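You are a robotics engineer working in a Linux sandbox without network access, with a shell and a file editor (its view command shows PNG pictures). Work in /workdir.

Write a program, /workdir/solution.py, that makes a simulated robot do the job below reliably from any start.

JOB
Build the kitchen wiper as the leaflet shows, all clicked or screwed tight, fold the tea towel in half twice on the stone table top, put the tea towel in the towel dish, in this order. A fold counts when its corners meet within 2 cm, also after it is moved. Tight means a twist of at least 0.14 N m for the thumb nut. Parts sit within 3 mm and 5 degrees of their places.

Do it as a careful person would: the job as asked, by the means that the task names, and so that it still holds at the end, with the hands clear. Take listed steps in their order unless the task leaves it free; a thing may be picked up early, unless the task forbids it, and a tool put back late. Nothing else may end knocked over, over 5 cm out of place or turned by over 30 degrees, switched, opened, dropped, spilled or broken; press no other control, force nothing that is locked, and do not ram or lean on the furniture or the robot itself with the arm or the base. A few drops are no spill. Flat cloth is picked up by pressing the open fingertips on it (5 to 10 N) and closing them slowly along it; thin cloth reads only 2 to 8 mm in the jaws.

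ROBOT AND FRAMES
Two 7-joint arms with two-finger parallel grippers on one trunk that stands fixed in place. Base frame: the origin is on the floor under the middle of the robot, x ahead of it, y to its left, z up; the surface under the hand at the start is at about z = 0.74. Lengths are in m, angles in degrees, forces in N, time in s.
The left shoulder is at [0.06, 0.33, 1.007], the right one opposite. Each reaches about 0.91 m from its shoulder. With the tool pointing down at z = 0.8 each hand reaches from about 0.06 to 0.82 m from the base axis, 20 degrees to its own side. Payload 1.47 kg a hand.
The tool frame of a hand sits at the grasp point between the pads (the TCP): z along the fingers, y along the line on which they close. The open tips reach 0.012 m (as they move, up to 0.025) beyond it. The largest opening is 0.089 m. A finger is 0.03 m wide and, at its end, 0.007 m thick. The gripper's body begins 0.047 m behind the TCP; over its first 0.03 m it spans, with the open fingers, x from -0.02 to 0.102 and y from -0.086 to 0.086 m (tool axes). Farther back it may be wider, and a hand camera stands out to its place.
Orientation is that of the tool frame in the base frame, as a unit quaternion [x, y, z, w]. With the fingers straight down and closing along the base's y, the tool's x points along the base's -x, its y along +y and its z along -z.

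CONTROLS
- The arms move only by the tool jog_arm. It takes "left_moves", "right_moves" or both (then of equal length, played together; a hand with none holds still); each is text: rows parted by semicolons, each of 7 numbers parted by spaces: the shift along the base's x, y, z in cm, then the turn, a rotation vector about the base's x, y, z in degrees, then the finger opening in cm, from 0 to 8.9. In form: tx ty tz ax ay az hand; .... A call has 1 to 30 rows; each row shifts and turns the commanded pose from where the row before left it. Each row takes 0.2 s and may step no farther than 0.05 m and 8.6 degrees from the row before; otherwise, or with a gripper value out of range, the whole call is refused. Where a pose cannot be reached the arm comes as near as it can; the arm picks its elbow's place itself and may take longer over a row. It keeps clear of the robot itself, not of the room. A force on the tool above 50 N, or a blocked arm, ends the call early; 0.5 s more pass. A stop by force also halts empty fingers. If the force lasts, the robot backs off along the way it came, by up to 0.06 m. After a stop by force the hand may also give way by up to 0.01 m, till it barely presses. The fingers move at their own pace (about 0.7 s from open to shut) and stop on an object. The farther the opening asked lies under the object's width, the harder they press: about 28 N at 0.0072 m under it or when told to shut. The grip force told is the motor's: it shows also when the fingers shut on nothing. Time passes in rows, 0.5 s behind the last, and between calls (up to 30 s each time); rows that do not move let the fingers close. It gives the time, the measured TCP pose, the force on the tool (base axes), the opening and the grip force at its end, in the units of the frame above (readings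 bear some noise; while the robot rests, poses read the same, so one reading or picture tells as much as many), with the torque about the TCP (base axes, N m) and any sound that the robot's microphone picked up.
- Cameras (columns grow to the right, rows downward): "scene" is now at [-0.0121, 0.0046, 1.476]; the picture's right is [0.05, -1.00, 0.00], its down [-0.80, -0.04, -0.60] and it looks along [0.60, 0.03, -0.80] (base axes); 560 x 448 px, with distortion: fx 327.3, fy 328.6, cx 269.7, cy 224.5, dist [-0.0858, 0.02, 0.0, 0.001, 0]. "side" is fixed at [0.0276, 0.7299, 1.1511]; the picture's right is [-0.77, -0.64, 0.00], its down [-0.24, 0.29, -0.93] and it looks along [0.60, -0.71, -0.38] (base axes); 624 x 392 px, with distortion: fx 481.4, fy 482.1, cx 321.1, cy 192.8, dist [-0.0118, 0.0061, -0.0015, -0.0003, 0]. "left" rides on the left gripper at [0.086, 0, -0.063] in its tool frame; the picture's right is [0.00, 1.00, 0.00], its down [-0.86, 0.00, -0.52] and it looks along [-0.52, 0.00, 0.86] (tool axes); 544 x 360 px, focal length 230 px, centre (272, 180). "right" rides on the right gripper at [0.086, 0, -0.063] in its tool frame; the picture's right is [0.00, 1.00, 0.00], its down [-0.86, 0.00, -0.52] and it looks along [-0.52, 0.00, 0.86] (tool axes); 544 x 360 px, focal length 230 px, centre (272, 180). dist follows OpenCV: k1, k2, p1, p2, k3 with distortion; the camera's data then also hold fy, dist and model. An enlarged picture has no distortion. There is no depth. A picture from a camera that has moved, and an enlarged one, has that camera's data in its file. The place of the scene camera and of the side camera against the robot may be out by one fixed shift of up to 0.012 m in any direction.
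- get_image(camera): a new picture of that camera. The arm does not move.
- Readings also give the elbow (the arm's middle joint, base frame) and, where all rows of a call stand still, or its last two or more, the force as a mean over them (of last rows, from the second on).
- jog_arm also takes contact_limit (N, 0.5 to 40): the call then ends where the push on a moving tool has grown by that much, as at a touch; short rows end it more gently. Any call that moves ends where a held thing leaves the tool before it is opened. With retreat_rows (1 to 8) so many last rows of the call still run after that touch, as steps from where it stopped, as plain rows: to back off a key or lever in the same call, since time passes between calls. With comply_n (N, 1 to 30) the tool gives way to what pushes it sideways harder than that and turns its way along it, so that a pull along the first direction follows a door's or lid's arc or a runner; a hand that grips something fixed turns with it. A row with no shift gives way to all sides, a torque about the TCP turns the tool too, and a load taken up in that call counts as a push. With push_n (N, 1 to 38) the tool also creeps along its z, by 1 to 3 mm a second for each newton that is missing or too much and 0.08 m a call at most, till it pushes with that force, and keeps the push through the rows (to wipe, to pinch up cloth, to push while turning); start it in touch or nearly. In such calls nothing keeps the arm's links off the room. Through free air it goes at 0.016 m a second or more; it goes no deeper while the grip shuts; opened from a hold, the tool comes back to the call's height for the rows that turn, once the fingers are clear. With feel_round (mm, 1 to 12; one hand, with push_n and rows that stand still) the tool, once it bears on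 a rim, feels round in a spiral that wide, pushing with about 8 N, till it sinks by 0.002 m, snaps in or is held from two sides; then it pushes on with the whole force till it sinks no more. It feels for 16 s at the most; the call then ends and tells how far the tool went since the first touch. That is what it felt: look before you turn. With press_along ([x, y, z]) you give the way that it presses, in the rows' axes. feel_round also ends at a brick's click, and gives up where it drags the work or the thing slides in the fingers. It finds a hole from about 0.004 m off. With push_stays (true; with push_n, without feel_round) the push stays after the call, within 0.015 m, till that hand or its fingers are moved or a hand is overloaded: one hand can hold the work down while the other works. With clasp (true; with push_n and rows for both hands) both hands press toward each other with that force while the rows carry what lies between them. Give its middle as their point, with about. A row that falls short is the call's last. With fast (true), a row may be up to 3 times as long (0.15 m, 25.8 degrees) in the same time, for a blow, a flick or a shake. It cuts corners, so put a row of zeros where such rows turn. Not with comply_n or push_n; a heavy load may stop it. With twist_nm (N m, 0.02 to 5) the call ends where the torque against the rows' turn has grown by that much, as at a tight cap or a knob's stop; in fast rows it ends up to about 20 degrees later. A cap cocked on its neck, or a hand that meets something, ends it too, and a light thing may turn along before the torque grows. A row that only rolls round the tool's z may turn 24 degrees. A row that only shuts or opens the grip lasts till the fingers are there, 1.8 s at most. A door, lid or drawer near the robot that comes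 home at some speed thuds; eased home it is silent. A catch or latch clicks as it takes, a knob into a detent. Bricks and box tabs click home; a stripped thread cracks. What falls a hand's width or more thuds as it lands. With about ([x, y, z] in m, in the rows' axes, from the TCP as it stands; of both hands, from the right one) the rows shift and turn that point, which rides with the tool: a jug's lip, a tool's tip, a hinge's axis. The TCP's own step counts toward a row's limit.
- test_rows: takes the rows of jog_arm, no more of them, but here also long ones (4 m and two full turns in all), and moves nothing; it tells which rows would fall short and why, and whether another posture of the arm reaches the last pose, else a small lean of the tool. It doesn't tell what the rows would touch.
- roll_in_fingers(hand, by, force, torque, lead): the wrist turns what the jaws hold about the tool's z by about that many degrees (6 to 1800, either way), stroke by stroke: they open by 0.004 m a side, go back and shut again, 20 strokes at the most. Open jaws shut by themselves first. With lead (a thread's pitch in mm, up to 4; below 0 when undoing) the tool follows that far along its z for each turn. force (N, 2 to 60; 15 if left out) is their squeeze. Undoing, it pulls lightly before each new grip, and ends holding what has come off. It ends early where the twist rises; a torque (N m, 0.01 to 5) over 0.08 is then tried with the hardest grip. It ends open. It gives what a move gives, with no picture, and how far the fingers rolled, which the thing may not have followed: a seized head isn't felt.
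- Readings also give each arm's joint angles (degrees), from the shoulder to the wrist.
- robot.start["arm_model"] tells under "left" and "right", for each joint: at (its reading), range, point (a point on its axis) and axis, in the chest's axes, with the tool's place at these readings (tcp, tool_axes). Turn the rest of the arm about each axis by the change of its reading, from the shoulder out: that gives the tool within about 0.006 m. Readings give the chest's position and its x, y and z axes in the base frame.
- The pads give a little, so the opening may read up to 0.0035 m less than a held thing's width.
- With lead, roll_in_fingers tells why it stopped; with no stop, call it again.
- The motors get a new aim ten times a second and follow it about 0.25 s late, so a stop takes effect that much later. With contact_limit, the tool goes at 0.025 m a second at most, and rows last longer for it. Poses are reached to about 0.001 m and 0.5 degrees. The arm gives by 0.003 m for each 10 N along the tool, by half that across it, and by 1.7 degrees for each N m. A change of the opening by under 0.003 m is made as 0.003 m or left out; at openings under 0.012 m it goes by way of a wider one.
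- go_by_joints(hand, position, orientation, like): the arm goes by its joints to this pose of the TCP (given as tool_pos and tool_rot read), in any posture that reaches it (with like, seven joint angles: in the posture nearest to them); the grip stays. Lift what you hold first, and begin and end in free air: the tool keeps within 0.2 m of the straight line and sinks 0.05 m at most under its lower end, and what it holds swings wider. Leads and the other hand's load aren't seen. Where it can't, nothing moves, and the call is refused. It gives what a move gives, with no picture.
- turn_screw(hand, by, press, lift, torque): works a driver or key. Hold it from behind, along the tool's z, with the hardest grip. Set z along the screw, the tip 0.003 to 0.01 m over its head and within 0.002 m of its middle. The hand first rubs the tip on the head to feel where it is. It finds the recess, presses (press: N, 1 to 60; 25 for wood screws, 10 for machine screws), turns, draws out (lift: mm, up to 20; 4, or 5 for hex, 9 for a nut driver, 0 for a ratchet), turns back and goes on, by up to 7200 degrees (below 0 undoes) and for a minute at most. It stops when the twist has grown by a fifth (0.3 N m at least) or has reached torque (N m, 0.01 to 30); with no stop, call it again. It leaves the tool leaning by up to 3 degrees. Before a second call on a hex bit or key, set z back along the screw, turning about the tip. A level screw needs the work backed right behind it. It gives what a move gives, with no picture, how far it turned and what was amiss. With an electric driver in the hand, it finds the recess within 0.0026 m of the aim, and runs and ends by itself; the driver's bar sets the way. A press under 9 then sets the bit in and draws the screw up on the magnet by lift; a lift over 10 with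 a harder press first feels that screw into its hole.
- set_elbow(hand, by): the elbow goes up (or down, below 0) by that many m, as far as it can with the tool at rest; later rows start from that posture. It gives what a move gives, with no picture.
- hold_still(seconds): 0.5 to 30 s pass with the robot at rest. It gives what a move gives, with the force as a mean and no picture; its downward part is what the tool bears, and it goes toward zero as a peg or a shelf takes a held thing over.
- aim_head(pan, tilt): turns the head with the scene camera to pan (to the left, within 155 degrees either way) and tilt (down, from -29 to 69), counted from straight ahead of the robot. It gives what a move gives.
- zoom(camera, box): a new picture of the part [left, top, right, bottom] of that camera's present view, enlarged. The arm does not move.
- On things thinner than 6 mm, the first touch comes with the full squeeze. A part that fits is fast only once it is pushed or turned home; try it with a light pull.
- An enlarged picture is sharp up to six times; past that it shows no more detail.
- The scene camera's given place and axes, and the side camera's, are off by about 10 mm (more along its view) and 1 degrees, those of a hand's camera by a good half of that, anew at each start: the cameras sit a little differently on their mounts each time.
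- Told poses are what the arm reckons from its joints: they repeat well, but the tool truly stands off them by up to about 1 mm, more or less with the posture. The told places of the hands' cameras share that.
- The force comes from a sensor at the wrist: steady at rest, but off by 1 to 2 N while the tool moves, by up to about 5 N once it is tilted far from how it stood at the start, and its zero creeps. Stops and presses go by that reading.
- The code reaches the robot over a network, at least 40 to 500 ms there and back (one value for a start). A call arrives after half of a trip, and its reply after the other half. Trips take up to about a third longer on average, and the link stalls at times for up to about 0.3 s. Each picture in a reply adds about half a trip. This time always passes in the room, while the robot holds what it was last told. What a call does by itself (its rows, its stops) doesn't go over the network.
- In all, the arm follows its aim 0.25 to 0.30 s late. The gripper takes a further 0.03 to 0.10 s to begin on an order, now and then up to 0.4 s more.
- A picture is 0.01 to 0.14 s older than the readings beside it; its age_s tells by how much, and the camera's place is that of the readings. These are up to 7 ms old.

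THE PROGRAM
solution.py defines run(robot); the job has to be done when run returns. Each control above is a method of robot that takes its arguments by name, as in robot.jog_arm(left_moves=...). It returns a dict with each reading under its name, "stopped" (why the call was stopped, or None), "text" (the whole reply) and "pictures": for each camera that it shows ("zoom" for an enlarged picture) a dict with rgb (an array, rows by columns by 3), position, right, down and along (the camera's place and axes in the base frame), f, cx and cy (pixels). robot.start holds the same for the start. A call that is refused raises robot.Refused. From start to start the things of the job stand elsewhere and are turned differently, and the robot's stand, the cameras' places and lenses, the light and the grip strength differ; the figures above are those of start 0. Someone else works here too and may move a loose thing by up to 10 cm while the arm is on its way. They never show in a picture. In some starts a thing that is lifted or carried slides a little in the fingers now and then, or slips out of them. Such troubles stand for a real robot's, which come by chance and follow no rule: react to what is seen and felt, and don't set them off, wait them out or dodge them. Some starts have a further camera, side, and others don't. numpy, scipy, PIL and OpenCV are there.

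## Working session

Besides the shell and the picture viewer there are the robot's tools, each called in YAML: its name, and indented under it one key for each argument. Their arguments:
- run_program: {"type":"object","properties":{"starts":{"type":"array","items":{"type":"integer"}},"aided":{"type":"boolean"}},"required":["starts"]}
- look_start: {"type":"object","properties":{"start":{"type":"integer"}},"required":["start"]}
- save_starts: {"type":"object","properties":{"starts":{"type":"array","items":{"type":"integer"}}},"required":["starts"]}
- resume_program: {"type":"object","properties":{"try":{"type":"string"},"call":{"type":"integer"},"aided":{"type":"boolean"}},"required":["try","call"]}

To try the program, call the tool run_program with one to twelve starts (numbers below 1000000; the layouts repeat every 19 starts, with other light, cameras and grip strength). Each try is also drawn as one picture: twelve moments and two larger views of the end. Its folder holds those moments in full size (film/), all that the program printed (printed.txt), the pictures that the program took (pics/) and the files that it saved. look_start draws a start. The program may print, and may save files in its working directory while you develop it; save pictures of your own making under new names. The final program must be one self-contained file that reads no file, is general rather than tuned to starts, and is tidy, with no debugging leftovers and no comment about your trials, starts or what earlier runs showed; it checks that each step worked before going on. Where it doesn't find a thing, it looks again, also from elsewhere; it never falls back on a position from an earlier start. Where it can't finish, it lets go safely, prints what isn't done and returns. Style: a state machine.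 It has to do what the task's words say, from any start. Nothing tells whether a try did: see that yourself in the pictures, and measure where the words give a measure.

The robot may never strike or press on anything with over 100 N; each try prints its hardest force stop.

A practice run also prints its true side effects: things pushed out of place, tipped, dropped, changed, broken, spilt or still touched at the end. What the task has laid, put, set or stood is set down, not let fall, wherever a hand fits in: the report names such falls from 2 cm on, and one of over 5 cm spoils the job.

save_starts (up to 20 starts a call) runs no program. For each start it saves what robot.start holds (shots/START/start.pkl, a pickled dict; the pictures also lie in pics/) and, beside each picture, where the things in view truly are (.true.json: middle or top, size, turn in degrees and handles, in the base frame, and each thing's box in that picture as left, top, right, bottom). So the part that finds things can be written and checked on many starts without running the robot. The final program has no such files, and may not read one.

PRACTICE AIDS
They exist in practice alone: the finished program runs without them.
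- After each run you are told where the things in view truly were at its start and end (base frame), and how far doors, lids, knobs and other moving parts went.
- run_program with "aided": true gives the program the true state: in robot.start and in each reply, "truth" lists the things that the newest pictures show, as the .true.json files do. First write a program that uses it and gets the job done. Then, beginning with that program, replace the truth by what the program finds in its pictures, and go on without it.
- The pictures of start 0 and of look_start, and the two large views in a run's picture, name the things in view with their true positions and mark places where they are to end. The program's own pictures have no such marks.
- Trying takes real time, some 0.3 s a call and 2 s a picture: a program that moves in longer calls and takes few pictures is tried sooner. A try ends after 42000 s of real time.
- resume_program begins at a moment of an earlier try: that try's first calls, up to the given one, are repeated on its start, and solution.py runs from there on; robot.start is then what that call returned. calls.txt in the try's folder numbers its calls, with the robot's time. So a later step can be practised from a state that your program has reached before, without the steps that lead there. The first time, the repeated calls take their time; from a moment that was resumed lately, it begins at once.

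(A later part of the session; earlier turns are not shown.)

```bash
cd /workdir/dev; cat p0_head.py p1_motion.py
```

```text
"""Build the kitchen wiper, fold the tea towel twice and put it in the towel dish."""
import enum
import functools
import itertools
import math
import re
from dataclasses import dataclass, field, replace

import cv2
import numpy as np
from scipy import ndimage, optimize, spatial
from scipy.spatial.transform import Rotation

TABLE_Z = 0.74
MM = 0.001
UP = np.array([0.0, 0.0, 1.0])


class Setback(Exception):
    """A step did not work; the state machine may look again and repeat it."""


class Lost(Setback):
    """A part is not where it should be."""


def unit(vector):
    vector = np.asarray(vector, float)
    return vector / max(np.linalg.norm(vector), 1e-12)


def distance(a, b):
    """Distance of two points as seen from above."""
    return math.hypot(a[0] - b[0], a[1] - b[1])


def wrap(angle, period=360.0):
    return (angle + period / 2) % period - period / 2


def heading(angle):
    return np.array([math.cos(math.radians(angle)), math.sin(math.radians(angle)), 0.0])


def bearing(vector):
    return math.degrees(math.atan2(vector[1], vector[0]))


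def at_height(point, z):
    return np.array([point[0], point[1], z])


def turn_z(angle):
    return Rotation.from_euler("z", angle, degrees=True).as_matrix()


def turn_by(rotation_vector):
    return Rotation.from_rotvec(rotation_vector, degrees=True).as_matrix()


def rotation_vector(matrix):
    return Rotation.from_matrix(matrix).as_rotvec(degrees=True)


@dataclass(frozen=True)
class Frame:
    """Place and axes of a thing, a tool or a camera."""

    pos: np.ndarray
    axes: np.ndarray = field(default_factory=lambda: np.eye(3))

    @classmethod
    def level(cls, pos, yaw=0.0):
        return cls(np.array(pos, float), turn_z(yaw))

    @property
    def yaw(self):
        return bearing(self.axes[:, 0])

    @property
    def tilt(self):
        return math.degrees(math.acos(min(1.0, abs(self.axes[2, 2]))))

    def world(self, points):
        return np.asarray(points, float) @ self.axes.T + self.pos

    def local(self, points):
        return (np.asarray(points, float) - self.pos) @ self.axes

    def inverse(self):
        return Frame(-self.pos @ self.axes, self.axes.T)

    def shifted(self, shift):
        return Frame(self.pos + shift, self.axes)

    def raised(self, height):
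        return self.shifted(height * UP)

    def __matmul__(self, other):
        return Frame(self.world(other.pos), self.axes @ other.axes)


# ---------------------------------------------------------------- arms

FINGERS_DOWN = np.diag([-1.0, 1.0, -1.0])
WIDE_OPEN = 0.089
CAMERA_IN_TOOL = np.array([0.086, 0.0, -0.063])
ROW_SHIFT, ROW_TURN, MAX_ROWS = 0.045, 8.0, 30
ROLL_MARGIN = 28.0
GIVE, STRETCH = 0.00047, 0.00012  # m for each N of a push: along the fingers, and outwards


def tool_frame(pos, yaw, lean=(0.0, 0.0, 0.0)):
    """Fingers down, the hand camera looking along `yaw`, then leant by a rotation vector."""
    return Frame(np.array(pos, float), turn_by(lean) @ turn_z(yaw) @ FINGERS_DOWN)


def yaw_and_lean(tool):
    fingers = tool.axes[:, 2]
    lean = unit(np.cross(-UP, fingers)) * math.degrees(math.acos(np.clip(-fingers[2], -1, 1)))
    return bearing(-(turn_by(-lean) @ tool.axes)[:, 0]), lean


def lean_towards(direction, angle):
    """The lean that points the fingers this far out of the vertical, along a bearing."""
    return angle * heading(direction - 90.0)


def tip_length(opening):
    """How far the fingertips reach beyond the tool's grasp point."""
    return np.interp(opening, [0.0, 0.016, 0.03, 0.048, 0.07, 0.089],
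                     [0.0247, 0.025, 0.0246, 0.023, 0.0186, 0.0122])


class Arm:
    """One arm with its gripper. It keeps track of the pose that it was last told."""

    def __init__(self, body, side):
        self.body, self.side = body, side
        self.model = {key: np.array(value, float)
                      for key, value in body.robot.start["arm_model"][side].items()}
        self.chest = Frame(np.array(body.readings["chest position"], float),
                           np.array(body.readings["chest axes"], float).T)
        self.shoulder = self.chest.world(self.model["point"][0])
        self.aim = self.pose
        self.opening = min(self.width, WIDE_OPEN)

    def reading(self, name):
        return self.body.readings[f"{self.side}_{name}"]

    @property
    def pose(self):
        return Frame(np.array(self.reading("tool_pos"), float),
                     Rotation.from_quat(self.reading("tool_rot")).as_matrix())

    @property
    def width(self):
        return self.reading("grip_width")

    @property
    def holds_something(self):
        return self.reading("finger_force") > 4 and self.width > MM

    @property
    def force(self):
        return np.array(self.reading("contact_force"), float)

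    def azimuth(self, point):
        return bearing(np.asarray(point) - self.shoulder)

    def roll(self, tool):
        """The hand's yaw against the arm's direction; the wrist cannot turn through 0."""
        return (yaw_and_lean(tool)[0] - self.azimuth(tool.world([0, 0, -0.25]))) % 360.0

    def spare_reach(self, tool):
        """How much farther the arm could stretch at this pose; below 0 it cannot take it."""
        if not ROLL_MARGIN <= self.roll(tool) <= 360.0 - ROLL_MARGIN:
            return -1.0
        fingers = tool.axes[:, 2]
        to_wrist = tool.pos - 0.247 * fingers - self.shoulder
        along = to_wrist @ fingers
        across = np.linalg.norm(to_wrist - along * fingers) - 0.076
        return 0.648 - math.hypot(along, across)

    def poses_between(self, start, goal, step):
        (yaw, lean), (goal_yaw, goal_lean) = yaw_and_lean(start), yaw_and_lean(goal)
        turn = wrap(goal_yaw - yaw)
        turn += 360.0 * round((self.roll(goal) - self.roll(start) - turn) / 360.0)
        angle = math.hypot(turn, np.linalg.norm(goal_lean - lean)) * (1 + start.tilt / 200)
        count = max(1, math.ceil(np.linalg.norm(goal.pos - start.pos) / step),
                    math.ceil(angle / ROW_TURN))
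        return [tool_frame(start.pos + t * (goal.pos - start.pos), yaw + t * turn,
                           lean + t * (goal_lean - lean))
                for t in np.arange(1, count + 1) / count]

    def path(self, goals, step=ROW_SHIFT):
        """Poses, a row apart, through the goals; each goal is held for a row."""
        poses = [self.aim]
        for goal in goals:
            poses += self.poses_between(poses[-1], goal, step) + [goal]
        return poses[1:-1]

    def rows(self, poses, openings=None):
        text = []
        for before, after, opening in zip([self.aim] + poses, poses, openings or itertools.repeat(self.opening)):
            numbers = [*100 * (after.pos - before.pos),
                       *rotation_vector(after.axes @ before.axes.T), 100 * opening]
            text.append(" ".join(f"{number:.4f}" for number in numbers))
        return "; ".join(text)

    def move(self, *goals, step=ROW_SHIFT, opening=None, **options):
        if opening is not None:
            self.opening = min(opening, WIDE_OPEN)
        return self.body.play({self: self.path(goals, step)}, **options)

    def stay(self, rows=1, opening=None, **options):
        if opening is not None:
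            self.opening = min(opening, WIDE_OPEN)
        return self.body.play({self: [self.aim] * rows}, **options)

    def has_arrived(self):
        """After a move through free air: whether the hand is where it was sent."""
        pose = self.pose
        arrived = np.linalg.norm(pose.pos - self.aim.pos) < 0.006
        share = 0.3 if arrived else 1.0
        self.aim = Frame(self.aim.pos + share * (pose.pos - self.aim.pos),
                         turn_by(share * rotation_vector(pose.axes @ self.aim.axes.T)) @ self.aim.axes)
        return arrived

    def reach(self, *goals, **options):
        """Move through free air, and insist on arriving."""
        if self.move(*goals, **options)["stopped"] or not self.has_arrived():
            raise Setback(f"the {self.side} hand did not get where it was sent")

    def lower(self, goal, limit, step=0.005):
        """Go towards the goal until a touch; returns the height that is left."""
        self.move(goal, step=step, contact_limit=limit)
        return self.pose.pos[2] - goal.pos[2]

    def come_down_to(self, goal):
        """Descend to the goal and make up for what the joints' friction keeps it off."""
        self.reach(goal, step=0.006)
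        pose = self.pose
        self.move(Frame(2 * goal.pos - at_height(pose.pos, goal.pos[2]), goal.axes @ pose.axes.T @ goal.axes))

    def drawn_in(self, force):
        """The shift that makes up for how the arm stretches outwards when it pushes down."""
        return -STRETCH * force * heading(self.azimuth(self.aim.pos))

    def push(self, force, before=0.0, rows=3, **options):
        """Raise the push along the fingers to this force."""
        poses = [self.aim.shifted(self.drawn_in(force - before) * row / rows) for row in range(1, rows + 1)]
        return self.body.play({self: poses}, push_n=force, **options)

    def shut_slowly(self, force, step=0.004):
        """Shut the fingers bit by bit while they push with this force."""
        openings = [*np.linspace(self.opening, 0.0, math.floor(self.opening / step) + 1)[1:], 0.0]
        moves = self.rows([self.aim] * len(openings), openings)
        self.body.call("jog_arm", push_n=force, **{f"{self.side}_moves": moves})
        self.aim, self.opening = self.pose, 0.0

    def spin(self, angle, rate=23.0, **options):
        """Roll about the fingers, clockwise as seen from above, by `rate` degrees a row."""
        turns = np.linspace(0, angle, math.ceil(abs(angle) / rate) + 1)[1:] if angle else [0.0]
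        return self.body.play({self: [self.aim @ Frame.level([0, 0, 0], turn) for turn in turns]}, **options)

    def back_off(self, height):
        """Rise from a push, which leaves the commanded pose an unknown way under the tool."""
        goal = self.pose.raised(height)
        self.move(self.aim.raised(height))
        self.aim = self.pose
        if goal.pos[2] - self.pose.pos[2] > 3 * MM:
            self.move(goal)

    def take_posture(self, goal):
        """Go to the goal by the joints, into the posture with the elbow up."""
        sign = self.model["axis"][0][2]
        roll = self.roll(goal) - 180.0
        like = [sign * self.azimuth(goal.pos), 0.0, 0.0, 120.0, 0.0, 60.0, -sign * roll]
        self.body.call("go_by_joints", hand=self.side, position=goal.pos.tolist(), like=like,
                       orientation=Rotation.from_matrix(goal.axes).as_quat().tolist())
        self.aim = goal if np.linalg.norm(self.pose.pos - goal.pos) < 3 * MM else self.pose


class Body:
    """The robot's controls and its latest readings."""

    def __init__(self, robot):
        self.robot = robot
        self.readings = dict(robot.start)
        self.sounds = []
        self.left, self.right = Arm(self, "left"), Arm(self, "right")
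        self.arms = (self.left, self.right)

    def other(self, arm):
        return self.right if arm is self.left else self.left

    def call(self, control, **arguments):
        try:
            reply = getattr(self.robot, control)(**arguments)
        except self.robot.Refused as refusal:
            raise Setback(f"{control} was refused: {refusal}") from refusal
        self.readings.update(reply)
        self.sounds += re.findall("heard: (.*)", reply["text"])
        return reply

    def play(self, paths, **options):
        """Play a list of poses for one arm or for both, until its end or a stop."""
        length = max(map(len, paths.values()))
        paths = {arm: poses + poses[-1:] * (length - len(poses)) for arm, poses in paths.items()}
        for first in range(0, length, MAX_ROWS):
            parts = {arm: poses[first:first + MAX_ROWS] for arm, poses in paths.items()}
            moves = {f"{arm.side}_moves": arm.rows(poses) for arm, poses in parts.items()}
            reply = self.call("jog_arm", **moves, **options)
            for arm, poses in parts.items():
                arm.aim = arm.pose if reply["stopped"] or "push_n" in options else poses[-1]
            if reply["stopped"]:
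                break
        return reply
```

```bash
cd /workdir/dev; cat xt.py; cat xe.py; cat xj.py; cat xdev.py; cat mk.sh res.sh
```

```text
# ---- towel experiments
def tw(b):
    r=b.call('get_image',camera='scene'); t=truth(b,'tea towel')
    if not t: log('no truth'); return None
    t=t[0]; c=np.array(t['own_corners']); log('TOWEL',c.tolist(),{k:v for k,v in t.items() if k not in('own_corners','name','box')}); return c
SHOT=[0]
def snap(b,tag,p=None,half=0.3):
    SHOT[0]+=1
    pic=b.call('get_image',camera='scene')['pictures']['scene']
    if p is not None:
        v=View(pic); u=v.project(np.array(p)); w=half*v.focal/v.camera.local(np.array(p))[2]; h=w*.8
        u=np.clip(u,[w,h],v.size-[w,h]); pic=b.call('zoom',camera='scene',box=[round(u[0]-w),round(u[1]-h),round(u[0]+w),round(u[1]+h)])['pictures']['zoom']
    cv2.imwrite('s%02d_%s.png'%(SHOT[0],tag),np.asarray(pic['rgb'])[...,2::-1])
    t=truth(b,'tea towel')
    if t: log('TOWEL',tag,t[0]['own_corners'],{k:v for k,v in t[0].items() if k not in('own_corners','name','box')}); return np.array(t[0]['own_corners'])
def hsnap(job,arm,tag,p,margin=0.05):
    SHOT[0]+=1; v=job.hands.eyes[arm].look([p],margin); cv2.imwrite('s%02d_%s.png'%(SHOT[0],tag),v.rgb[...,::-1].astype(np.uint8)); return v
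def pinch(arm,p,yaw,opening=0.03,force=7,lean=(0,0,0)):
    arm.reach(tool_frame(at_height(arm.aim.pos,max(0.84,arm.aim.pos[2])),*yaw_and_lean(arm.aim)),tool_frame(at_height(p,0.84),yaw,lean),tool_frame(at_height(p,0.79),yaw,lean),opening=opening)
    arm.lower(tool_frame(at_height(p,0.758),yaw,lean),3)
    arm.push(force)
    arm.shut_slowly(force)
    arm.back_off(0.012)
    return arm.width>0.0008
def slide(arm,p,q,yaw,force=4,opening=0.0):
    arm.reach(tool_frame(at_height(arm.aim.pos,max(0.82,arm.aim.pos[2])),*yaw_and_lean(arm.aim)),tool_frame(at_height(p,0.82),yaw),tool_frame(at_height(p,0.785),yaw),opening=opening)
    arm.lower(tool_frame(at_height(p,0.758),yaw),2)
    arm.push(force)
    arm.move(arm.aim.shifted(at_height(np.array(q)-p,0)),step=0.008,push_n=force)
    arm.back_off(0.02)
def both(b,pairs,step=0.02,**o):
    L,R=b.left,b.right; ps={L:[],R:[]}; last={L:L.aim,R:R.aim}
    for l,r in pairs:
        n=max(len(a.poses_between(last[a],g,step)) for a,g in((L,l),(R,r)))
        for a,g in((L,l),(R,r)):
            (y0,l0),(y1,l1)=yaw_and_lean(last[a]),yaw_and_lean(g)
            ps[a]+=[tool_frame(last[a].pos+t*(g.pos-last[a].pos),y0+t*wrap(y1-y0),l0+t*(l1-l0)) for t in np.arange(1,n+1)/n]; last[a]=g
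    return b.play(ps,**o)
def hold_pair(mid,width,yaw=0):
    d=heading(yaw+90)*width/2; mid=np.array(mid,float)
    return tool_frame(mid+d,yaw-90),tool_frame(mid-d,yaw+90)
def fresh(robot,count,openings=None):
    job=load(CK,robot); b=job.body; b.readings=dict(robot.start); b.count=count
    for a in b.arms:
        a.aim=a.pose; a.opening=0.0 if a.width<0.009 else a.width
    return job,b,b.left,b.right
def away(b):
    L,R=b.arms
    both(b,[(L.aim.raised(0.08),R.aim.raised(0.08)),hold_pair([0.33,0,1.0],0.8)],step=0.045)
def touch(arm,p,yaw,opening,lean=(0,0,0)):
    arm.reach(tool_frame(at_height(arm.aim.pos,max(0.84,arm.aim.pos[2])),*yaw_and_lean(arm.aim)),tool_frame(at_height(p,0.84),yaw,lean),tool_frame(at_height(p,0.785),yaw,lean),opening=opening)
    arm.lower(tool_frame(at_height(p,0.755),yaw,lean),3)
def shut(b,arms,force=7,step=0.004):
    b.play({a:[a.aim.shifted(a.drawn_in(force)*k/3) for k in(1,2,3)] for a in arms},push_n=force)
    o=arms[0].opening; ops=[*np.linspace(o,0.0,math.floor(o/step)+1)[1:],0.0]
    b.call('jog_arm',push_n=force,**{a.side+'_moves':a.rows([a.aim]*len(ops),ops) for a in arms})
    for a in arms: a.aim,a.opening=a.pose,0.0
    for a in arms: a.back_off(0.012)
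    return [a.width for a in arms]
def gaps(c): return 'c0-c3 %.3f c1-c2 %.3f c0-c1 %.3f c2-c3 %.3f'%tuple(np.linalg.norm(c[i]-c[j]) for i,j in((0,3),(1,2),(0,1),(2,3)))
def edge_pinch(b,arm,p,inward,inside,outside,lean=0,force=7,anchor=1.0,flip=False,step=0.004):
    """p on the edge; inner finger's face `inside` in, outer finger's face `outside` out. anchor 1: inner finger stays, -1: outer stays."""
    o=inside+outside; mid=np.array(p)+inward*(inside-outside)/2
    yaw=bearing(inward)+(-90 if flip else 90)
    if not 40<arm.roll(tool_frame(mid,yaw))<320: yaw+=180
    ln=lean_towards(bearing(inward),lean); t=tool_frame([0,0,0],yaw,ln); off=t.world([0,0,0.0245])
    touch(arm,mid-at_height(off,0),yaw,o,ln)
    arm.push(force)
    ops=[*np.linspace(o,0.0,math.floor(o/step)+1)[1:],0.0]
    poses=[arm.aim.shifted(inward*anchor*(o-k)/2) for k in ops]
    b.call('jog_arm',push_n=force,**{arm.side+'_moves':arm.rows(poses,ops)}); arm.aim,arm.opening=arm.pose,0.0
    arm.back_off(0.012)
    return arm.width
def leant(tip,yaw,inward,lean,o):
    """tool with the inner finger's pad-side tip edge at `tip`"""
    t=tool_frame([0,0,0],yaw,lean_towards(bearing(inward),lean)); s=np.sign(t.axes[:,1]@inward)
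    return t.shifted(tip-t.world([0,s*o/2,tip_length(o)]))
def cop(arm,t0,inward):
    T=np.array(arm.reading('torque'))-t0; F=arm.force; r=-UP*0.024
    T=T-np.cross(r,F)
    return float(np.cross(UP,T)@inward/max(F[2],0.5))*1000
def bpinch(b,arm,tip,inward,o,layers,force=12,anchor=1.0,yaw=None):
    """tip: where the inner finger's pad stands."""
    if yaw is None:
        yaw=min((bearing(inward)+k for k in(90,-90)),key=lambda y:abs(arm.roll(tool_frame(tip,y))-180))
    tip=at_height(tip,0.742); d=1.1*layers; ang=lambda d,o:min(8.5,math.degrees(math.asin(d/(o*1000+7.5))))
    g=leant(tip,yaw,inward,ang(d,o),o)
    arm.reach(tool_frame(at_height(arm.aim.pos,max(0.84,arm.aim.pos[2])),*yaw_and_lean(arm.aim)),g.raised(0.07),g.raised(0.012),opening=o); arm.stay(2); t0=np.array(arm.reading('torque'))
    arm.lower(g.raised(-0.005),3); arm.push(force); bias=0
    def at(ln,oo):
        s=np.sign(arm.aim.axes[:,1]@inward); tp=arm.aim.world([0,s*arm.opening/2,tip_length(arm.opening)])
        return leant(at_height(tip,tp[2])-inward*(1-anchor)*(o-oo)/2,yaw,inward,ln,oo)
    for k in range(5):
        b.play({arm:[at(ang(d,o)+bias,o)]*3},push_n=force); e=cop(arm,t0,inward)/(o*500+3.5)
        log('RESULT bal',round(bias,2),round(e,2),arm.pose.pos[2])
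        if abs(e)<0.45: break
        bias+=0.7*np.clip(e,-1,1)
    ops=[*np.linspace(o,0.0,math.floor(o/0.004)+1)[1:],0.0]
    poses=[at(ang(d,k)+bias,k) for k in ops]
    b.call('jog_arm',push_n=force,**{arm.side+'_moves':arm.rows(poses,ops)}); arm.aim,arm.opening=arm.pose,0.0
    arm.back_off(0.008); log('RESULT width',arm.width)
    return yaw
def tipped(tip,yaw,d,lean):
    t=tool_frame([0,0,0],yaw,lean_towards(bearing(d),lean)); return t.shifted(tip-t.world([0,0,0.0247]))
def heel(tip,yaw,pitch,roll=0.0,o=0.0):
    """fingers lean `pitch` along yaw; the tips' rear (camera side) edge is at tip"""
    t=tool_frame([0,0,0],yaw,lean_towards(yaw,pitch)+lean_towards(yaw+90,roll))
    return t.shifted(tip-t.world([0.015,0,tip_length(o)]))
def hpinch(b,arm,tip,yaw,o,pitch=12,force=10,close=True):
    tip=at_height(tip,0.741); g=heel(tip,yaw,pitch,0,o); side=heading(yaw+90)
    arm.reach(tool_frame(at_height(arm.aim.pos,max(0.83,arm.aim.pos[2])),*yaw_and_lean(arm.aim)),g.raised(0.06),g.raised(0.012),opening=o); arm.stay(2); t0=np.array(arm.reading('torque'))
    arm.lower(g.raised(-0.005),3); arm.push(force); bias=0
    for k in range(5):
        z=arm.aim.world([0.015,0,tip_length(o)])[2]
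        b.play({arm:[heel(at_height(tip,z),yaw,pitch,bias,o)]*3},push_n=force); e=cop(arm,t0,side)/(o*500+3.5)
        log('RESULT bal',round(bias,2),round(e,2),arm.pose.world([0.015,0,tip_length(o)]))
        if abs(e)<0.45: break
        bias+=0.7*np.clip(e,-1,1)
    if close:
        arm.shut_slowly(force); arm.back_off(0.006); log('RESULT width',arm.width)
def carry2(b,L,R,shifts,step=0.012):
    l,r=L.aim,R.aim
    return both(b,[(l.shifted(s),r.shifted(s)) for s in np.array(shifts,float)],step)
def run(robot):
    job,b,L,R=fresh(robot,548)
    c=snap(b,'start',(0.42,0,0.74),0.16)
    across=unit(at_height(c[0]-c[1]+c[3]-c[2],0)); along=np.array([across[1],-across[0],0]); yaw=bearing(along)
    far=c.mean(axis=0); near=far-0.172*along
    slide(R,far-0.02*along,far-0.04*along,yaw+90,force=3); hsnap(job,R,'slid',far,0.08)
    hpinch(b,R,far-0.008*along,yaw+180,0.044); hsnap(job,R,'pinchR',R.pose.pos-0.03*UP,0.08)
    hpinch(b,L,near+0.004*along,yaw,0.044); hsnap(job,L,'pinchL',L.pose.pos-0.03*UP,0.08)
    carry2(b,L,R,[[0,0,0.15]]); c=snap(b,'up',(0.42,0,0.82),0.16); hsnap(job,L,'upL',L.pose.pos-0.08*UP,0.1); save(job,b,'up')
    carry2(b,L,R,[[0,0,-0.01],[0,-0.13,-0.135],[0,-0.17,-0.15]])
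    L.opening=R.opening=0.03; b.play({L:[L.aim]*2,R:[R.aim]*2}); carry2(b,L,R,[[0,0,0.08]])
    job.hands.park(L); job.hands.park(R)
    c=snap(b,'fold2',(0.42,-0.1,0.74),0.16); log('RESULT',gaps(c),c.tolist()); save(job,b,'fold2')
import traceback
def _wrap(name):
    f=getattr(Job,name)
    def g(self):
        if name in CKS and hasattr(self.body,'count'): save(self,self.body,name)
        log('STATE',name,self.builder.step,self.part.kind.name if self.part and name in('shift_part','take_part') else '')
        try: r=f(self)
        except Setback as e:
            log('SETBACK',e); raise
        if name in('survey','recover'): report(self.body,self.bench)
        return r
    setattr(Job,name,g)
CKS=('plan','recover','spread_towel','fold_towel','stow_towel','set_wiper_aside')
for _s in State:
    if hasattr(Job,_s.name.lower()): _wrap(_s.name.lower())
def run(robot):
    job=load(CK,robot) if CK else Job(robot)
    job.run()


# ---- dev wrapper
import pickle, sys, io, base64, types, re, time
np.set_printoptions(precision=4,suppress=True,linewidth=200)
def truth(b,name): return [t for t in b.readings.get('truth',[]) if t['name']==name]
def extra(r):
    t=' | '.join(l for l in r['text'].split('\n') if not any(l.startswith(k) for k in('left_','right_','chest','head pan','time_s','truth')) and 'joints allow' not in l)
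    return t.replace('the force on the tool changed by as much as was asked; the commanded pose now lies on the row\'s line, as far along as the tool got','TOUCH')
COUNT=[0]
LOG=open('log.txt','w')
def log(*a):
    print(*a,file=LOG); LOG.flush()
_call=Body.call
def _logged(self,control,**k):
    r=_call(self,control,**k)
    self.count=COUNT[0]=getattr(self,'count',0)+1
    if control in('zoom','get_image'):
        log(self.count,control,k.get('camera'),k.get('box')); return r
    sides=[s for s in('left','right') if s+'_moves' in k or k.get('hand')==s]
    o={a:b for a,b in k.items() if not a.endswith('_moves') and a not in('hand','like','orientation','position')}
    for s in sides:
        a=getattr(self,s); y,l=yaw_and_lean(a.pose)
        log(self.count,'t%.1f'%r['time_s'],control[:4],s[0],k.get(s+'_moves','').count(';')+1,o or '',a.pose.pos,'y%.1f l%.1f'%(y,np.linalg.norm(l)),'F',a.force.round(1),'Tz',a.reading('torque')[2],'g',a.width,a.reading('finger_force'),extra(r))
    return r
Body.call=_logged
_fit=fit_shape
def draw(view,items,name):
    im=np.clip(view.colour*140,0,255).astype(np.uint8); im=cv2.resize(im,None,fx=1.5,fy=1.5,interpolation=cv2.INTER_CUBIC)
    for shape,frame,*bl in items:
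        for p in view.outline(shape,frame,*bl)[3]:
            cv2.circle(im,tuple(np.round(((p+0.5)*1.5-0.5)*8).astype(int).tolist()),6,(0,255,0),-1,cv2.LINE_AA,3)
    cv2.imwrite(name,im[...,::-1])
def _kinds(): return {**{'k%d'%i:k for i,k in enumerate(KINDS)},**{'w%d'%i:k for i,k in enumerate(WORK_KINDS) if i},**{'s%d'%i:k for i,k in enumerate(SEATS)}}
def _module():
    m=types.ModuleType(__name__); m.__dict__.update(globals()); sys.modules[__name__]=m
def save(obj,body,tag=''):
    _module(); ids={id(v):k for k,v in _kinds().items()}; ids[id(body.robot)]='robot'
    class P(pickle.Pickler):
        def persistent_id(s,o): return ids.get(id(o))
    body.readings.pop('pictures',None)
    with open('ck%04d.pkl'%body.count,'wb') as f: P(f).dump(obj)
    log('CHECKPOINT',body.count,tag)
def load(path,robot):
    _module(); table={**_kinds(),'robot':robot}
    class U(pickle.Unpickler):
        def persistent_load(s,k): return table[k]
    return U(io.BytesIO(base64.b64decode(path))).load()
def report(b,bench):
    for p in bench.things:
        t=[t for t in truth(b,p.kind.name) if distance(t['centre'],p.middle)<0.04]
        log('  ',p.kind.name,p.frame.pos,round(p.frame.yaw,1),round(p.merit,2),[(x['centre'],x['yaw'],x['tilt']) for x in t])
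#!/bin/bash
# mk.sh files... ; CK=path embeds a checkpoint
cd /workdir/dev; cat p[0-9]*.py "$@" > ../solution.py
if [ $# -gt 0 ]; then if [ -n "$CK" ]; then echo "CK='$(base64 -w0 /workdir/runs/$CK)'" >> ../solution.py; else echo "CK=None" >> ../solution.py; fi; fi
python3 -m py_compile ../solution.py
#!/bin/bash
# res.sh run : short log + montage
cd /workdir/runs/$1; cut -c1-${2:-200} log.txt | grep -v -e get_image -e ' zoom '; tail -5 printed.txt; cd /workdir/dev; python3 mont.py ${3:-3} ${4:-0.9} ../runs/$1/s[0-9]*.png
```

```bash
cd /workdir/dev; cat p2_vision.py p4_bench.py
```

```text
# ---------------------------------------------------------------- pictures and outlines

CAMERA_AXES = np.array([[0.0, -0.8565, -0.5162], [1.0, 0.0, 0.0], [0.0, -0.5162, 0.8565]])
NOMINAL_MOUNT = Frame(CAMERA_IN_TOOL, CAMERA_AXES)
NO_ERROR = Frame(np.zeros(3))

# Mixes of red, green and blue that are high on a part and low round it. The table is (1, 1, 1).
RED, YELLOW, BLUE = (1.0, -1.0, 0.0), (0.5, 0.5, -1.0), (-1.2, 0.0, 2.0)
BRIGHT, DARK, STEEL = (0.33, 0.34, 0.33), (-0.33, -0.34, -0.33), (-1.0, 1.0, 0.0)


def ring(radius, z, x=0.0, y=0.0, count=32):
    """Points of a level circle; lengths in mm."""
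    angles = np.linspace(0, 2 * np.pi, count, endpoint=False)
    return np.c_[x + radius * np.cos(angles), y + radius * np.sin(angles), np.full(count, z)] * MM


def turned(profile, x=0.0, y=0.0, count=32):
    """A convex solid of revolution from (radius, height) pairs in mm."""
    return np.vstack([ring(radius, z, x, y, count) for radius, z in profile])


def block(xs, ys, zs):
    """The corners of a box; lengths in mm."""
    return np.array(list(itertools.product(xs, ys, zs)), float) * MM


def gripper_blocks(opening):
    """Boxes round the fingers, their links and the gripper's body, in the tool frame."""
    half, tip = opening / 2 / MM, tip_length(opening) / MM
    blocks = [block((-40, 38), (-45, 45), (-120, -62))]
    for side in (-1, 1):
        blocks.append(block((-16, 16), (side * half, side * (half + 9)), (tip - 60, tip)))
        blocks.append(block((-17, 17), (side * (half + 4), side * (half + 30)), (-70, tip - 40)))
    return blocks


@dataclass
class Shape:
    """Convex solids whose outline shows in a picture, holes in them, and solids that only hide.

    `details` are shapes of another colour on it; they help to place it but need not be seen.
    `play` is how far its pieces may stand off one another.
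    """

    solids: list
    mixes: tuple
    holes: list = field(default_factory=list)
    blinds: list = field(default_factory=list)
    details: list = field(default_factory=list)
    play: float = 0.0

    @property
    def points(self):
        return np.vstack(self.solids + self.holes)


def inside_convex(polygon, points, margin):
    """Which points lie in a counter-clockwise convex polygon that is grown by the margin."""
    edges = np.roll(polygon, -1, axis=0) - polygon
    normals = np.c_[edges[:, 1], -edges[:, 0]] / (np.hypot(*edges.T)[:, None] + 1e-9)
    return (points @ normals.T - (polygon * normals).sum(axis=1)).max(axis=1) < margin


def hull_order(pixels):
    return cv2.convexHull(pixels.astype(np.float32), returnPoints=False)[:, 0]


class View:
    """A picture with its camera's geometry and with colours relative to the table top."""

    def __init__(self, picture, error=NO_ERROR, opening=None, white=None):
        axes = np.array([picture[axis] for axis in ("right", "down", "along")], float).T
        self.told = Frame(np.array(picture["position"], float),
                          Rotation.from_matrix(axes).as_matrix())
        self.camera = self.told @ error
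        self.focal = float(picture["f"])
        self.centre = np.array([picture["cx"], picture["cy"]], float) - 0.5
        self.rgb = np.asarray(picture["rgb"])[..., :3].astype(np.float32)
        self.size = np.array(self.rgb.shape[1::-1])
        self.tool = self.told @ NOMINAL_MOUNT.inverse()
        self.blinds = [] if opening is None else [self.tool.world(points)
                                                  for points in gripper_blocks(opening)]
        self.picture, self.opening = picture, opening
        self.white = self.table_colour() if white is None else white
        self.colour = self.rgb / self.white

    def table_colour(self):
        pixels = cv2.blur(self.rgb, (5, 5))[::4, ::4].reshape(-1, 3) + 1.0
        red, green, blue = pixels.T
        stone = (abs(red / green - 1.05) < 0.14) & (abs(blue / green - 0.89) < 0.13) & (green > 60)
        if stone.mean() < 0.02:
            return np.array([135.0, 130.0, 118.0], np.float32)
        return np.median(pixels[stone], axis=0)

    def project(self, points, camera=None):
        local = (camera or self.camera).local(points)
        return self.centre + self.focal * local[..., :2] / np.maximum(local[..., 2:], 0.005)

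    def rays(self, pixels):
        flat = (np.asarray(pixels, float) - self.centre) / self.focal
        return np.concatenate([flat, np.ones_like(flat[..., :1])], axis=-1) @ self.camera.axes.T

    def on_level(self, pixels, z):
        """Where the rays through these pixels meet a level plane."""
        rays = self.rays(pixels)
        return self.camera.pos + rays * (z - self.camera.pos[2]) / np.minimum(rays[..., 2:], -1e-3)

    def pixel_size(self, point):
        return self.camera.local(point)[2] / self.focal

    def hull(self, points):
        pixels = self.project(points)
        return pixels[hull_order(pixels)]

    def shows(self, pixels, blinds=(), border=2.0):
        """Which pixels lie in the picture and behind neither the gripper nor the blinds."""
        free = np.all((pixels > border) & (pixels < self.size - 1 - border), axis=1)
        for points in [*self.blinds, *blinds]:
            free &= ~inside_convex(self.hull(points), pixels, 3.0)
        return free

    def outline(self, shape, frame, blinds=(), count=260):
        """Points on a shape's visible outline, each as weights of two of the shape's points."""
        pieces = shape.solids + shape.holes
        pixels = self.project(frame.world(shape.points))
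        firsts = np.cumsum([0] + [len(piece) for piece in pieces])
        loops = [first + hull_order(pixels[first:last]) for first, last in zip(firsts, firsts[1:])]
        start = np.concatenate(loops)
        end = np.concatenate([np.roll(loop, -1) for loop in loops])
        owner = np.concatenate([np.full(len(loop), index) for index, loop in enumerate(loops)])
        edges = pixels[end] - pixels[start]
        lengths = np.hypot(*edges.T) + 1e-9
        marks = np.cumsum(lengths)
        along = np.arange(1.0, marks[-1], max(1.5, min(marks[-1] / count, 6.0)))
        edge = np.searchsorted(marks, along)
        share = (1 - (marks[edge] - along) / lengths[edge])[:, None]
        start, end, owner = start[edge], end[edge], owner[edge]
        normals = np.c_[edges[edge, 1], -edges[edge, 0]] / lengths[edge, None]
        normals[owner >= len(shape.solids)] *= -1
        places = self.project(frame.world(shape.points[start] * (1 - share)
                                          + shape.points[end] * share))
        keep = self.shows(places, [*blinds, *map(frame.world, shape.blinds)])
        for index, loop in enumerate(loops[:len(shape.solids)]):
            others = (owner != index) & (owner < len(shape.solids))
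            keep &= ~(others & inside_convex(pixels[loop], places, 1.0))
        return start[keep], end[keep], share[keep], places[keep], normals[keep]

    def edges_near(self, places, normals, mixes, reach):
        """Along each normal, the offset and the height of the best step out of the part."""
        blur = max(0.8, reach / 10)
        offsets = np.arange(-math.ceil(reach) - 1, math.ceil(reach) + 1.1, 0.5)
        grid = (places[:, None] + offsets[:, None] * normals[:, None]).astype(np.float32)
        profiles = cv2.remap(cv2.GaussianBlur(self.colour, (0, 0), blur), grid[..., 0],
                             grid[..., 1], cv2.INTER_LINEAR, borderMode=cv2.BORDER_REPLICATE)
        falls = (profiles[:, :-4] - profiles[:, 4:]) @ np.array(mixes).T
        falls, offsets = falls.max(axis=2) * (blur + 0.7), offsets[2:-2]
        best = np.argmax(falls[:, 1:-1] * (1 - 0.4 * (offsets[1:-1] / reach) ** 2), axis=1) + 1
        before, peak, after = (falls[np.arange(len(best)), best + k] for k in (-1, 0, 1))
        bend = np.minimum(before - 2 * peak + after, -1e-6)
        return offsets[best] + 0.5 * np.clip((before - after) / (2 * bend), -1, 1), peak


@dataclass
class Match:
    """Outline points of a shape and the edges that were found for them in one view."""

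    view: View
    points: np.ndarray
    normals: np.ndarray
    targets: np.ndarray
    sought: int
    pixel: float

    @classmethod
    def find(cls, view, shape, frame, reach, blinds=()):
        start, end, share, places, normals = view.outline(shape, frame, blinds)
        points = shape.points[start] * (1 - share) + shape.points[end] * share
        pixel = max(view.pixel_size(frame.world(shape.points.mean(axis=0))), 0.05 * MM)
        if len(points) == 0:
            return cls(view, points, normals, places, 0, pixel)
        offsets, heights = view.edges_near(places, normals, shape.mixes, max(reach / pixel, 2.0))
        clear = heights > 0.07
        targets = places + offsets[:, None] * normals
        return cls(view, points[clear], normals[clear], targets[clear], len(points), pixel)

    def misses(self, frame, camera=None):
        """How far the outline lies from the edges, in mm."""
        places = self.view.project(frame.world(self.points), camera)
        return ((places - self.targets) * self.normals).sum(axis=1) * self.pixel / MM

    def hits(self, frame, tolerance):
        return int(np.sum(abs(self.misses(frame)) < max(tolerance, 0.9 * self.pixel) / MM))


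def nudged(frame, change):
    """The frame shifted (mm) and turned (degrees) about its own origin, in the base's axes."""
    return Frame(frame.pos + np.asarray(change[:3]) * MM, turn_by(change[3:]) @ frame.axes)


ON_TABLE = (30.0, 30.0, 0.0, 0.0, 0.0, 20.0)


def fit_shape(shape, frame, views, freedom=ON_TABLE, reach=4 * MM, blinds=(), tolerance=0.45 * MM):
    """Move a shape until its outline lies on the edges; returns its frame and the share that fits.

    `freedom` is the expected error of the guess in x, y, z (mm) and about x, y, z (degrees).
    """
    freedom = np.array(freedom, float)
    free = freedom > 0
    guess, values = frame, np.zeros(free.sum())

    def placed(values):
        change = np.zeros(6)
        change[free] = values
        return nudged(guess, change)

    def residuals(values):
        frame = placed(values)
        return np.concatenate([match.misses(frame) for match in matches]
                              + [0.5 * values / freedom[free]])

    for span in np.geomspace(reach, 0.7 * MM + shape.play, 4):
        outlines = [Match.find(view, shape, frame, span, blinds) for view in views]
        if sum(len(match.points) for match in outlines) < 12:
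            return frame, 0.0
        matches = outlines + [Match.find(view, detail, frame, span, blinds)
                              for view in views for detail in shape.details]
        values = optimize.least_squares(residuals, values, loss="cauchy", max_nfev=25,
                                        f_scale=span / MM / 4).x
        frame = placed(values)
    return frame, sum(m.hits(frame, tolerance + shape.play) for m in outlines) / sum(m.sought for m in outlines)


def follow_shape(shape, frame, view, freedom=ON_TABLE, blinds=(), least_merit=0.6):
    """The frame of a known thing that may have moved a little, or None if it is not there."""
    best, best_merit = None, least_merit
    for slack in (1, 2.5, 6):
        found, merit = fit_shape(shape, frame, [view], slack * np.array(freedom), slack * 3.5 * MM, blinds, MM)
        if merit > best_merit:
            best, best_merit = found, merit + 0.03
        if merit > 0.85:
            break
    log("  follow", round(best_merit - 0.03, 2), slack, round(merit, 2), (found.pos - frame.pos) * 1000, rotation_vector(found.axes @ frame.axes.T).round(1))
    draw(view, [(shape, best or found, blinds)], f"look{COUNT[0]}.png")
    return best


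# ---------------------------------------------------------------- the table and its other things

TABLE_LOW, TABLE_HIGH = np.array([0.18, -0.80]), np.array([1.0, 0.72])
PARTS_LOW = np.array([0.18, -0.42])
LEAFLET_WIDTH, LEAFLET_HEIGHT = 0.42, 0.30


class Eye:
    """A hand camera, with what is known of its mount and of its colours."""

    def __init__(self, arm):
        self.arm, self.error, self.white = arm, NO_ERROR, None
        picture = arm.body.robot.start["pictures"][arm.side]
        self.size = np.array(np.shape(picture["rgb"])[1::-1], float)
        self.focal = float(picture["f"])

    def take(self, box):
        reply = self.arm.body.call("zoom", camera=self.arm.side, box=[round(side) for side in box])
        return View(reply["pictures"]["zoom"], self.error, self.arm.width, self.white)

    def look(self, points, margin=0.01):
        """An enlarged picture of the points and of a margin round them."""
        camera = self.arm.pose @ NOMINAL_MOUNT @ self.error
        offsets = block((-1, 1), (-1, 1), (0,)) / MM * margin
        local = camera.local((np.asarray(points)[:, None] + offsets).reshape(-1, 3))
        pixels = np.clip(self.size / 2 + self.focal * local[:, :2] / np.maximum(local[:, 2:], 0.01), 0, self.size)
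        half = self.size / 2 * max(0.17, *np.ptp(pixels, axis=0) / self.size)
        middle = np.clip((pixels.min(axis=0) + pixels.max(axis=0)) / 2, half, self.size - half)
        return self.take([*(middle - half), *(middle + half)])

    def look_round(self):
        """Three enlarged pictures that cover what the open fingers leave free."""
        boxes = ((0, 0, 0.55, 0.7), (0.45, 0, 1, 0.7), (0.22, 0.33, 0.78, 1))
        return [self.take(np.tile(self.size, 2) * box) for box in boxes]

    def corrected(self, views):
        return [View(view.picture, self.error, view.opening, self.white) for view in views]


def raised_points(views):
    """Points in space, from the features that two views from different places share."""
    sift, points = cv2.SIFT_create(contrastThreshold=0.02), []
    features = [sift.detectAndCompute(np.clip(view.colour[..., 1] * 140, 0, 255).astype(np.uint8), None)
                for view in views]
    for (a, (keys_a, codes_a)), (b, (keys_b, codes_b)) in itertools.combinations(zip(views, features), 2):
        base = b.camera.pos - a.camera.pos
        if np.linalg.norm(base) < 0.05 or min(len(keys_a), len(keys_b)) < 2:
            continue
        for best, second in cv2.BFMatcher().knnMatch(codes_a, codes_b, 2):
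            if best.distance < 0.8 * second.distance:
                ray_a, ray_b = a.rays(keys_a[best.queryIdx].pt), b.rays(keys_b[best.trainIdx].pt)
                depths = np.linalg.lstsq(np.c_[ray_a, -ray_b], base, rcond=None)[0]
                if depths.min() > 0.1 and np.linalg.norm(depths[0] * ray_a - depths[1] * ray_b - base) < 3 * MM:
                    points.append(a.camera.pos + depths[0] * ray_a)
    return np.reshape(points, (-1, 3))


@dataclass
class Leaflet:
    """The leaning sheet. Its frame lies on its lower edge, with x pointing away from the robot."""

    foot: Frame
    slope: float

    @classmethod
    def find(cls, views):
        points = raised_points(views) - TABLE_Z * UP
        points = points[(points[:, 2] > 0.03) & (points[:, 2] < 0.4) & (abs(points[:, 0] - 0.8) < 0.4)]
        if len(points) < 30:
            raise Setback("the leaflet was not found")
        terms = np.c_[np.ones(len(points)), points[:, 1:]]
        plane = [np.median(points[:, 0]), 0, 0]
        for scale in (0.02, 0.004):
            plane = optimize.least_squares(lambda plane: terms @ plane - points[:, 0], plane,
                                           loss="cauchy", f_scale=scale).x
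        y = np.median(points[abs(terms @ plane - points[:, 0]) < 4 * MM, 1])
        foot = Frame.level([plane[0] + plane[1] * y, y, TABLE_Z], -math.degrees(math.atan(plane[1])))
        return cls(foot, plane[2]).centred(views)

    def centred(self, views):
        """The same plane, with its middle between the edges where the sheet is brighter than the table."""
        step = 2 * MM
        across, up = np.meshgrid(np.arange(-0.36, 0.36, step), np.arange(0.006, 0.07, step))
        points = self.foot.world(np.stack([self.slope * up, across, up], axis=-1))
        rises = 0.0
        for view in views:
            pixels = view.project(points).astype(np.float32)
            light = cv2.remap(view.colour.min(axis=2), pixels[..., 0], pixels[..., 1], cv2.INTER_LINEAR)
            light[~view.shows(pixels.reshape(-1, 2)).reshape(up.shape)] = np.nan
            light = np.clip(light, 0.9, 1.3)
            rises = rises + np.nansum(light[:, 4:] - light[:, :-4], axis=0)
        width = round(LEAFLET_WIDTH / step)
        middle = across[0, 2 + np.argmax(rises[:-width] - rises[width:])] + LEAFLET_WIDTH / 2
        return Leaflet(Frame(self.foot.world([0, middle, 0]), self.foot.axes), self.slope)

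    def sheet(self, columns=2, rows=2):
        across, up = np.meshgrid(np.linspace(-0.52, 0.52, columns) * LEAFLET_WIDTH, np.linspace(0, LEAFLET_HEIGHT, rows))
        return self.foot.world(np.c_[self.slope * up.ravel(), across.ravel(), up.ravel()])

    def kept_away(self, pose, gap=0.16):
        """The pose, drawn back so far that the hand and its load can turn freely."""
        ahead, across, _ = self.foot.local(pose.pos)
        if abs(across) > LEAFLET_WIDTH / 2 + gap or ahead < -gap:
            return pose
        return pose.shifted(-(ahead + gap) * self.foot.axes[:, 0])


def table_edge(views, low, high, axis, inwards):
    """Where between two corners all views show the floor giving way to the top, going along an axis."""
    step, rises, counts = 2 * MM, 0.0, 0.0
    for view in views:
        plan = Plan(view, low, high, TABLE_Z, step)
        light, seen = (np.moveaxis(layer, axis, 0) for layer in (plan.raw.sum(axis=2), plan.seen.astype(np.uint8)))
        light = np.log(ndimage.uniform_filter1d(light, 25, axis=1) + 0.3)
        seen = ndimage.minimum_filter(seen, (7, 25))[2:-2]
        rises = rises + (np.clip(inwards * (light[4:] - light[:-4]), -0.12, 0.12) * seen).sum(axis=1)
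        counts = counts + seen.sum(axis=1)
    return low[axis] + step * (2 + int(np.argmax(rises / (counts + 200))))


def towel_mask(plan):
    """The green of the towel, together with the pale stripes in it."""
    green = cv2.morphologyEx(plan.mask("green").astype(np.uint8), cv2.MORPH_OPEN, disc(2 * MM / plan.step))
    green = np.any([np.zeros_like(green), *blobs(green, 0.00012 / plan.step ** 2)], axis=0)
    dull = plan.mask("dull") & (ndimage.distance_transform_edt(~green) < 0.025 / plan.step)
    cloth = cv2.morphologyEx((dull | green).astype(np.uint8), cv2.MORPH_CLOSE, disc(0.009 / plan.step))
    return np.any([np.zeros_like(dull), *blobs(ndimage.binary_fill_holes(cloth), 0.001 / plan.step ** 2)], axis=0)


def carved(views, mask_of, levels, blinds, step=4 * MM):
    """The points at these heights that lie within a thing's outline in nearly all views."""
    points = []
    for level in levels:
        plans = [Plan(view, TABLE_LOW, TABLE_HIGH, TABLE_Z + level, step, blinds) for view in views]
        inside = np.sum([mask_of(plan) & plan.seen for plan in plans], axis=0)
        seen = np.sum([plan.seen for plan in plans], axis=0)
        solid = cv2.morphologyEx(((inside >= 2) & (inside >= 0.8 * seen)).astype(np.uint8), cv2.MORPH_OPEN, disc(1))
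        patches = blobs(solid, 0.001 / step ** 2)
        if patches:
            points.append(plans[0].points(max(patches, key=np.sum)))
    return np.vstack([np.zeros((0, 3)), *points])


def dish_mask(plan):
    dark = cv2.morphologyEx((plan.mask("black") & ~towel_mask(plan)).astype(np.uint8), cv2.MORPH_OPEN, disc(2))
    return ndimage.binary_fill_holes(cv2.morphologyEx(dark, cv2.MORPH_CLOSE, disc(0.02 / plan.step)))


def merged(sightings, least_merit=0.8):
    """The parts that several views agree on, each where its closest views put it."""
    groups = []
    for part, pixel in sorted(sightings, key=lambda sighting: sighting[1] / sighting[0].merit ** 4):
        for group in groups:
            if group[0].kind is part.kind and distance(group[0].middle, part.middle) < 0.012:
                group.append(part)
                break
        else:
            groups.append([part])
    groups.sort(key=lambda group: (group[0].kind.is_round, -sum(part.merit - least_merit + 0.15 for part in group)))
    parts = []
    for group in groups:
        part = group[0]
        wanted = sum(other.kind is part.kind for other in parts) < part.kind.count
        if wanted and max(other.merit for other in group) > least_merit and not any(other.covers(part.middle) for other in parts):
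            parts.append(part)
    return parts


def gaps_to_boxes(points, boxes):
    """How far each point is from the nearest of the boxes, which are given by their corners."""
    return np.min([np.linalg.norm(np.maximum(np.maximum(box.min(axis=0) - points, points - box.max(axis=0)), 0), axis=1)
                   for box in boxes], axis=0)


class Bench:
    """What is known of the things on the table."""

    def __init__(self):
        self.parts = []
        self.work = None
        self.leaflet = None
        self.front = self.left_end = None
        self.towel = self.dish = np.zeros((0, 3))

    @property
    def things(self):
        return self.parts + ([self.work] if self.work else [])

    @property
    def blinds(self):
        return [self.leaflet.sheet()]

    def obstacles(self, *ignored, sheet=True, towel=True):
        """Points on the tops of everything that stands on the table."""
        return np.vstack([self.dish] + [self.towel] * towel + [self.leaflet.sheet(60, 45)] * sheet
                         + [part.tops for part in self.things if part not in ignored])
```

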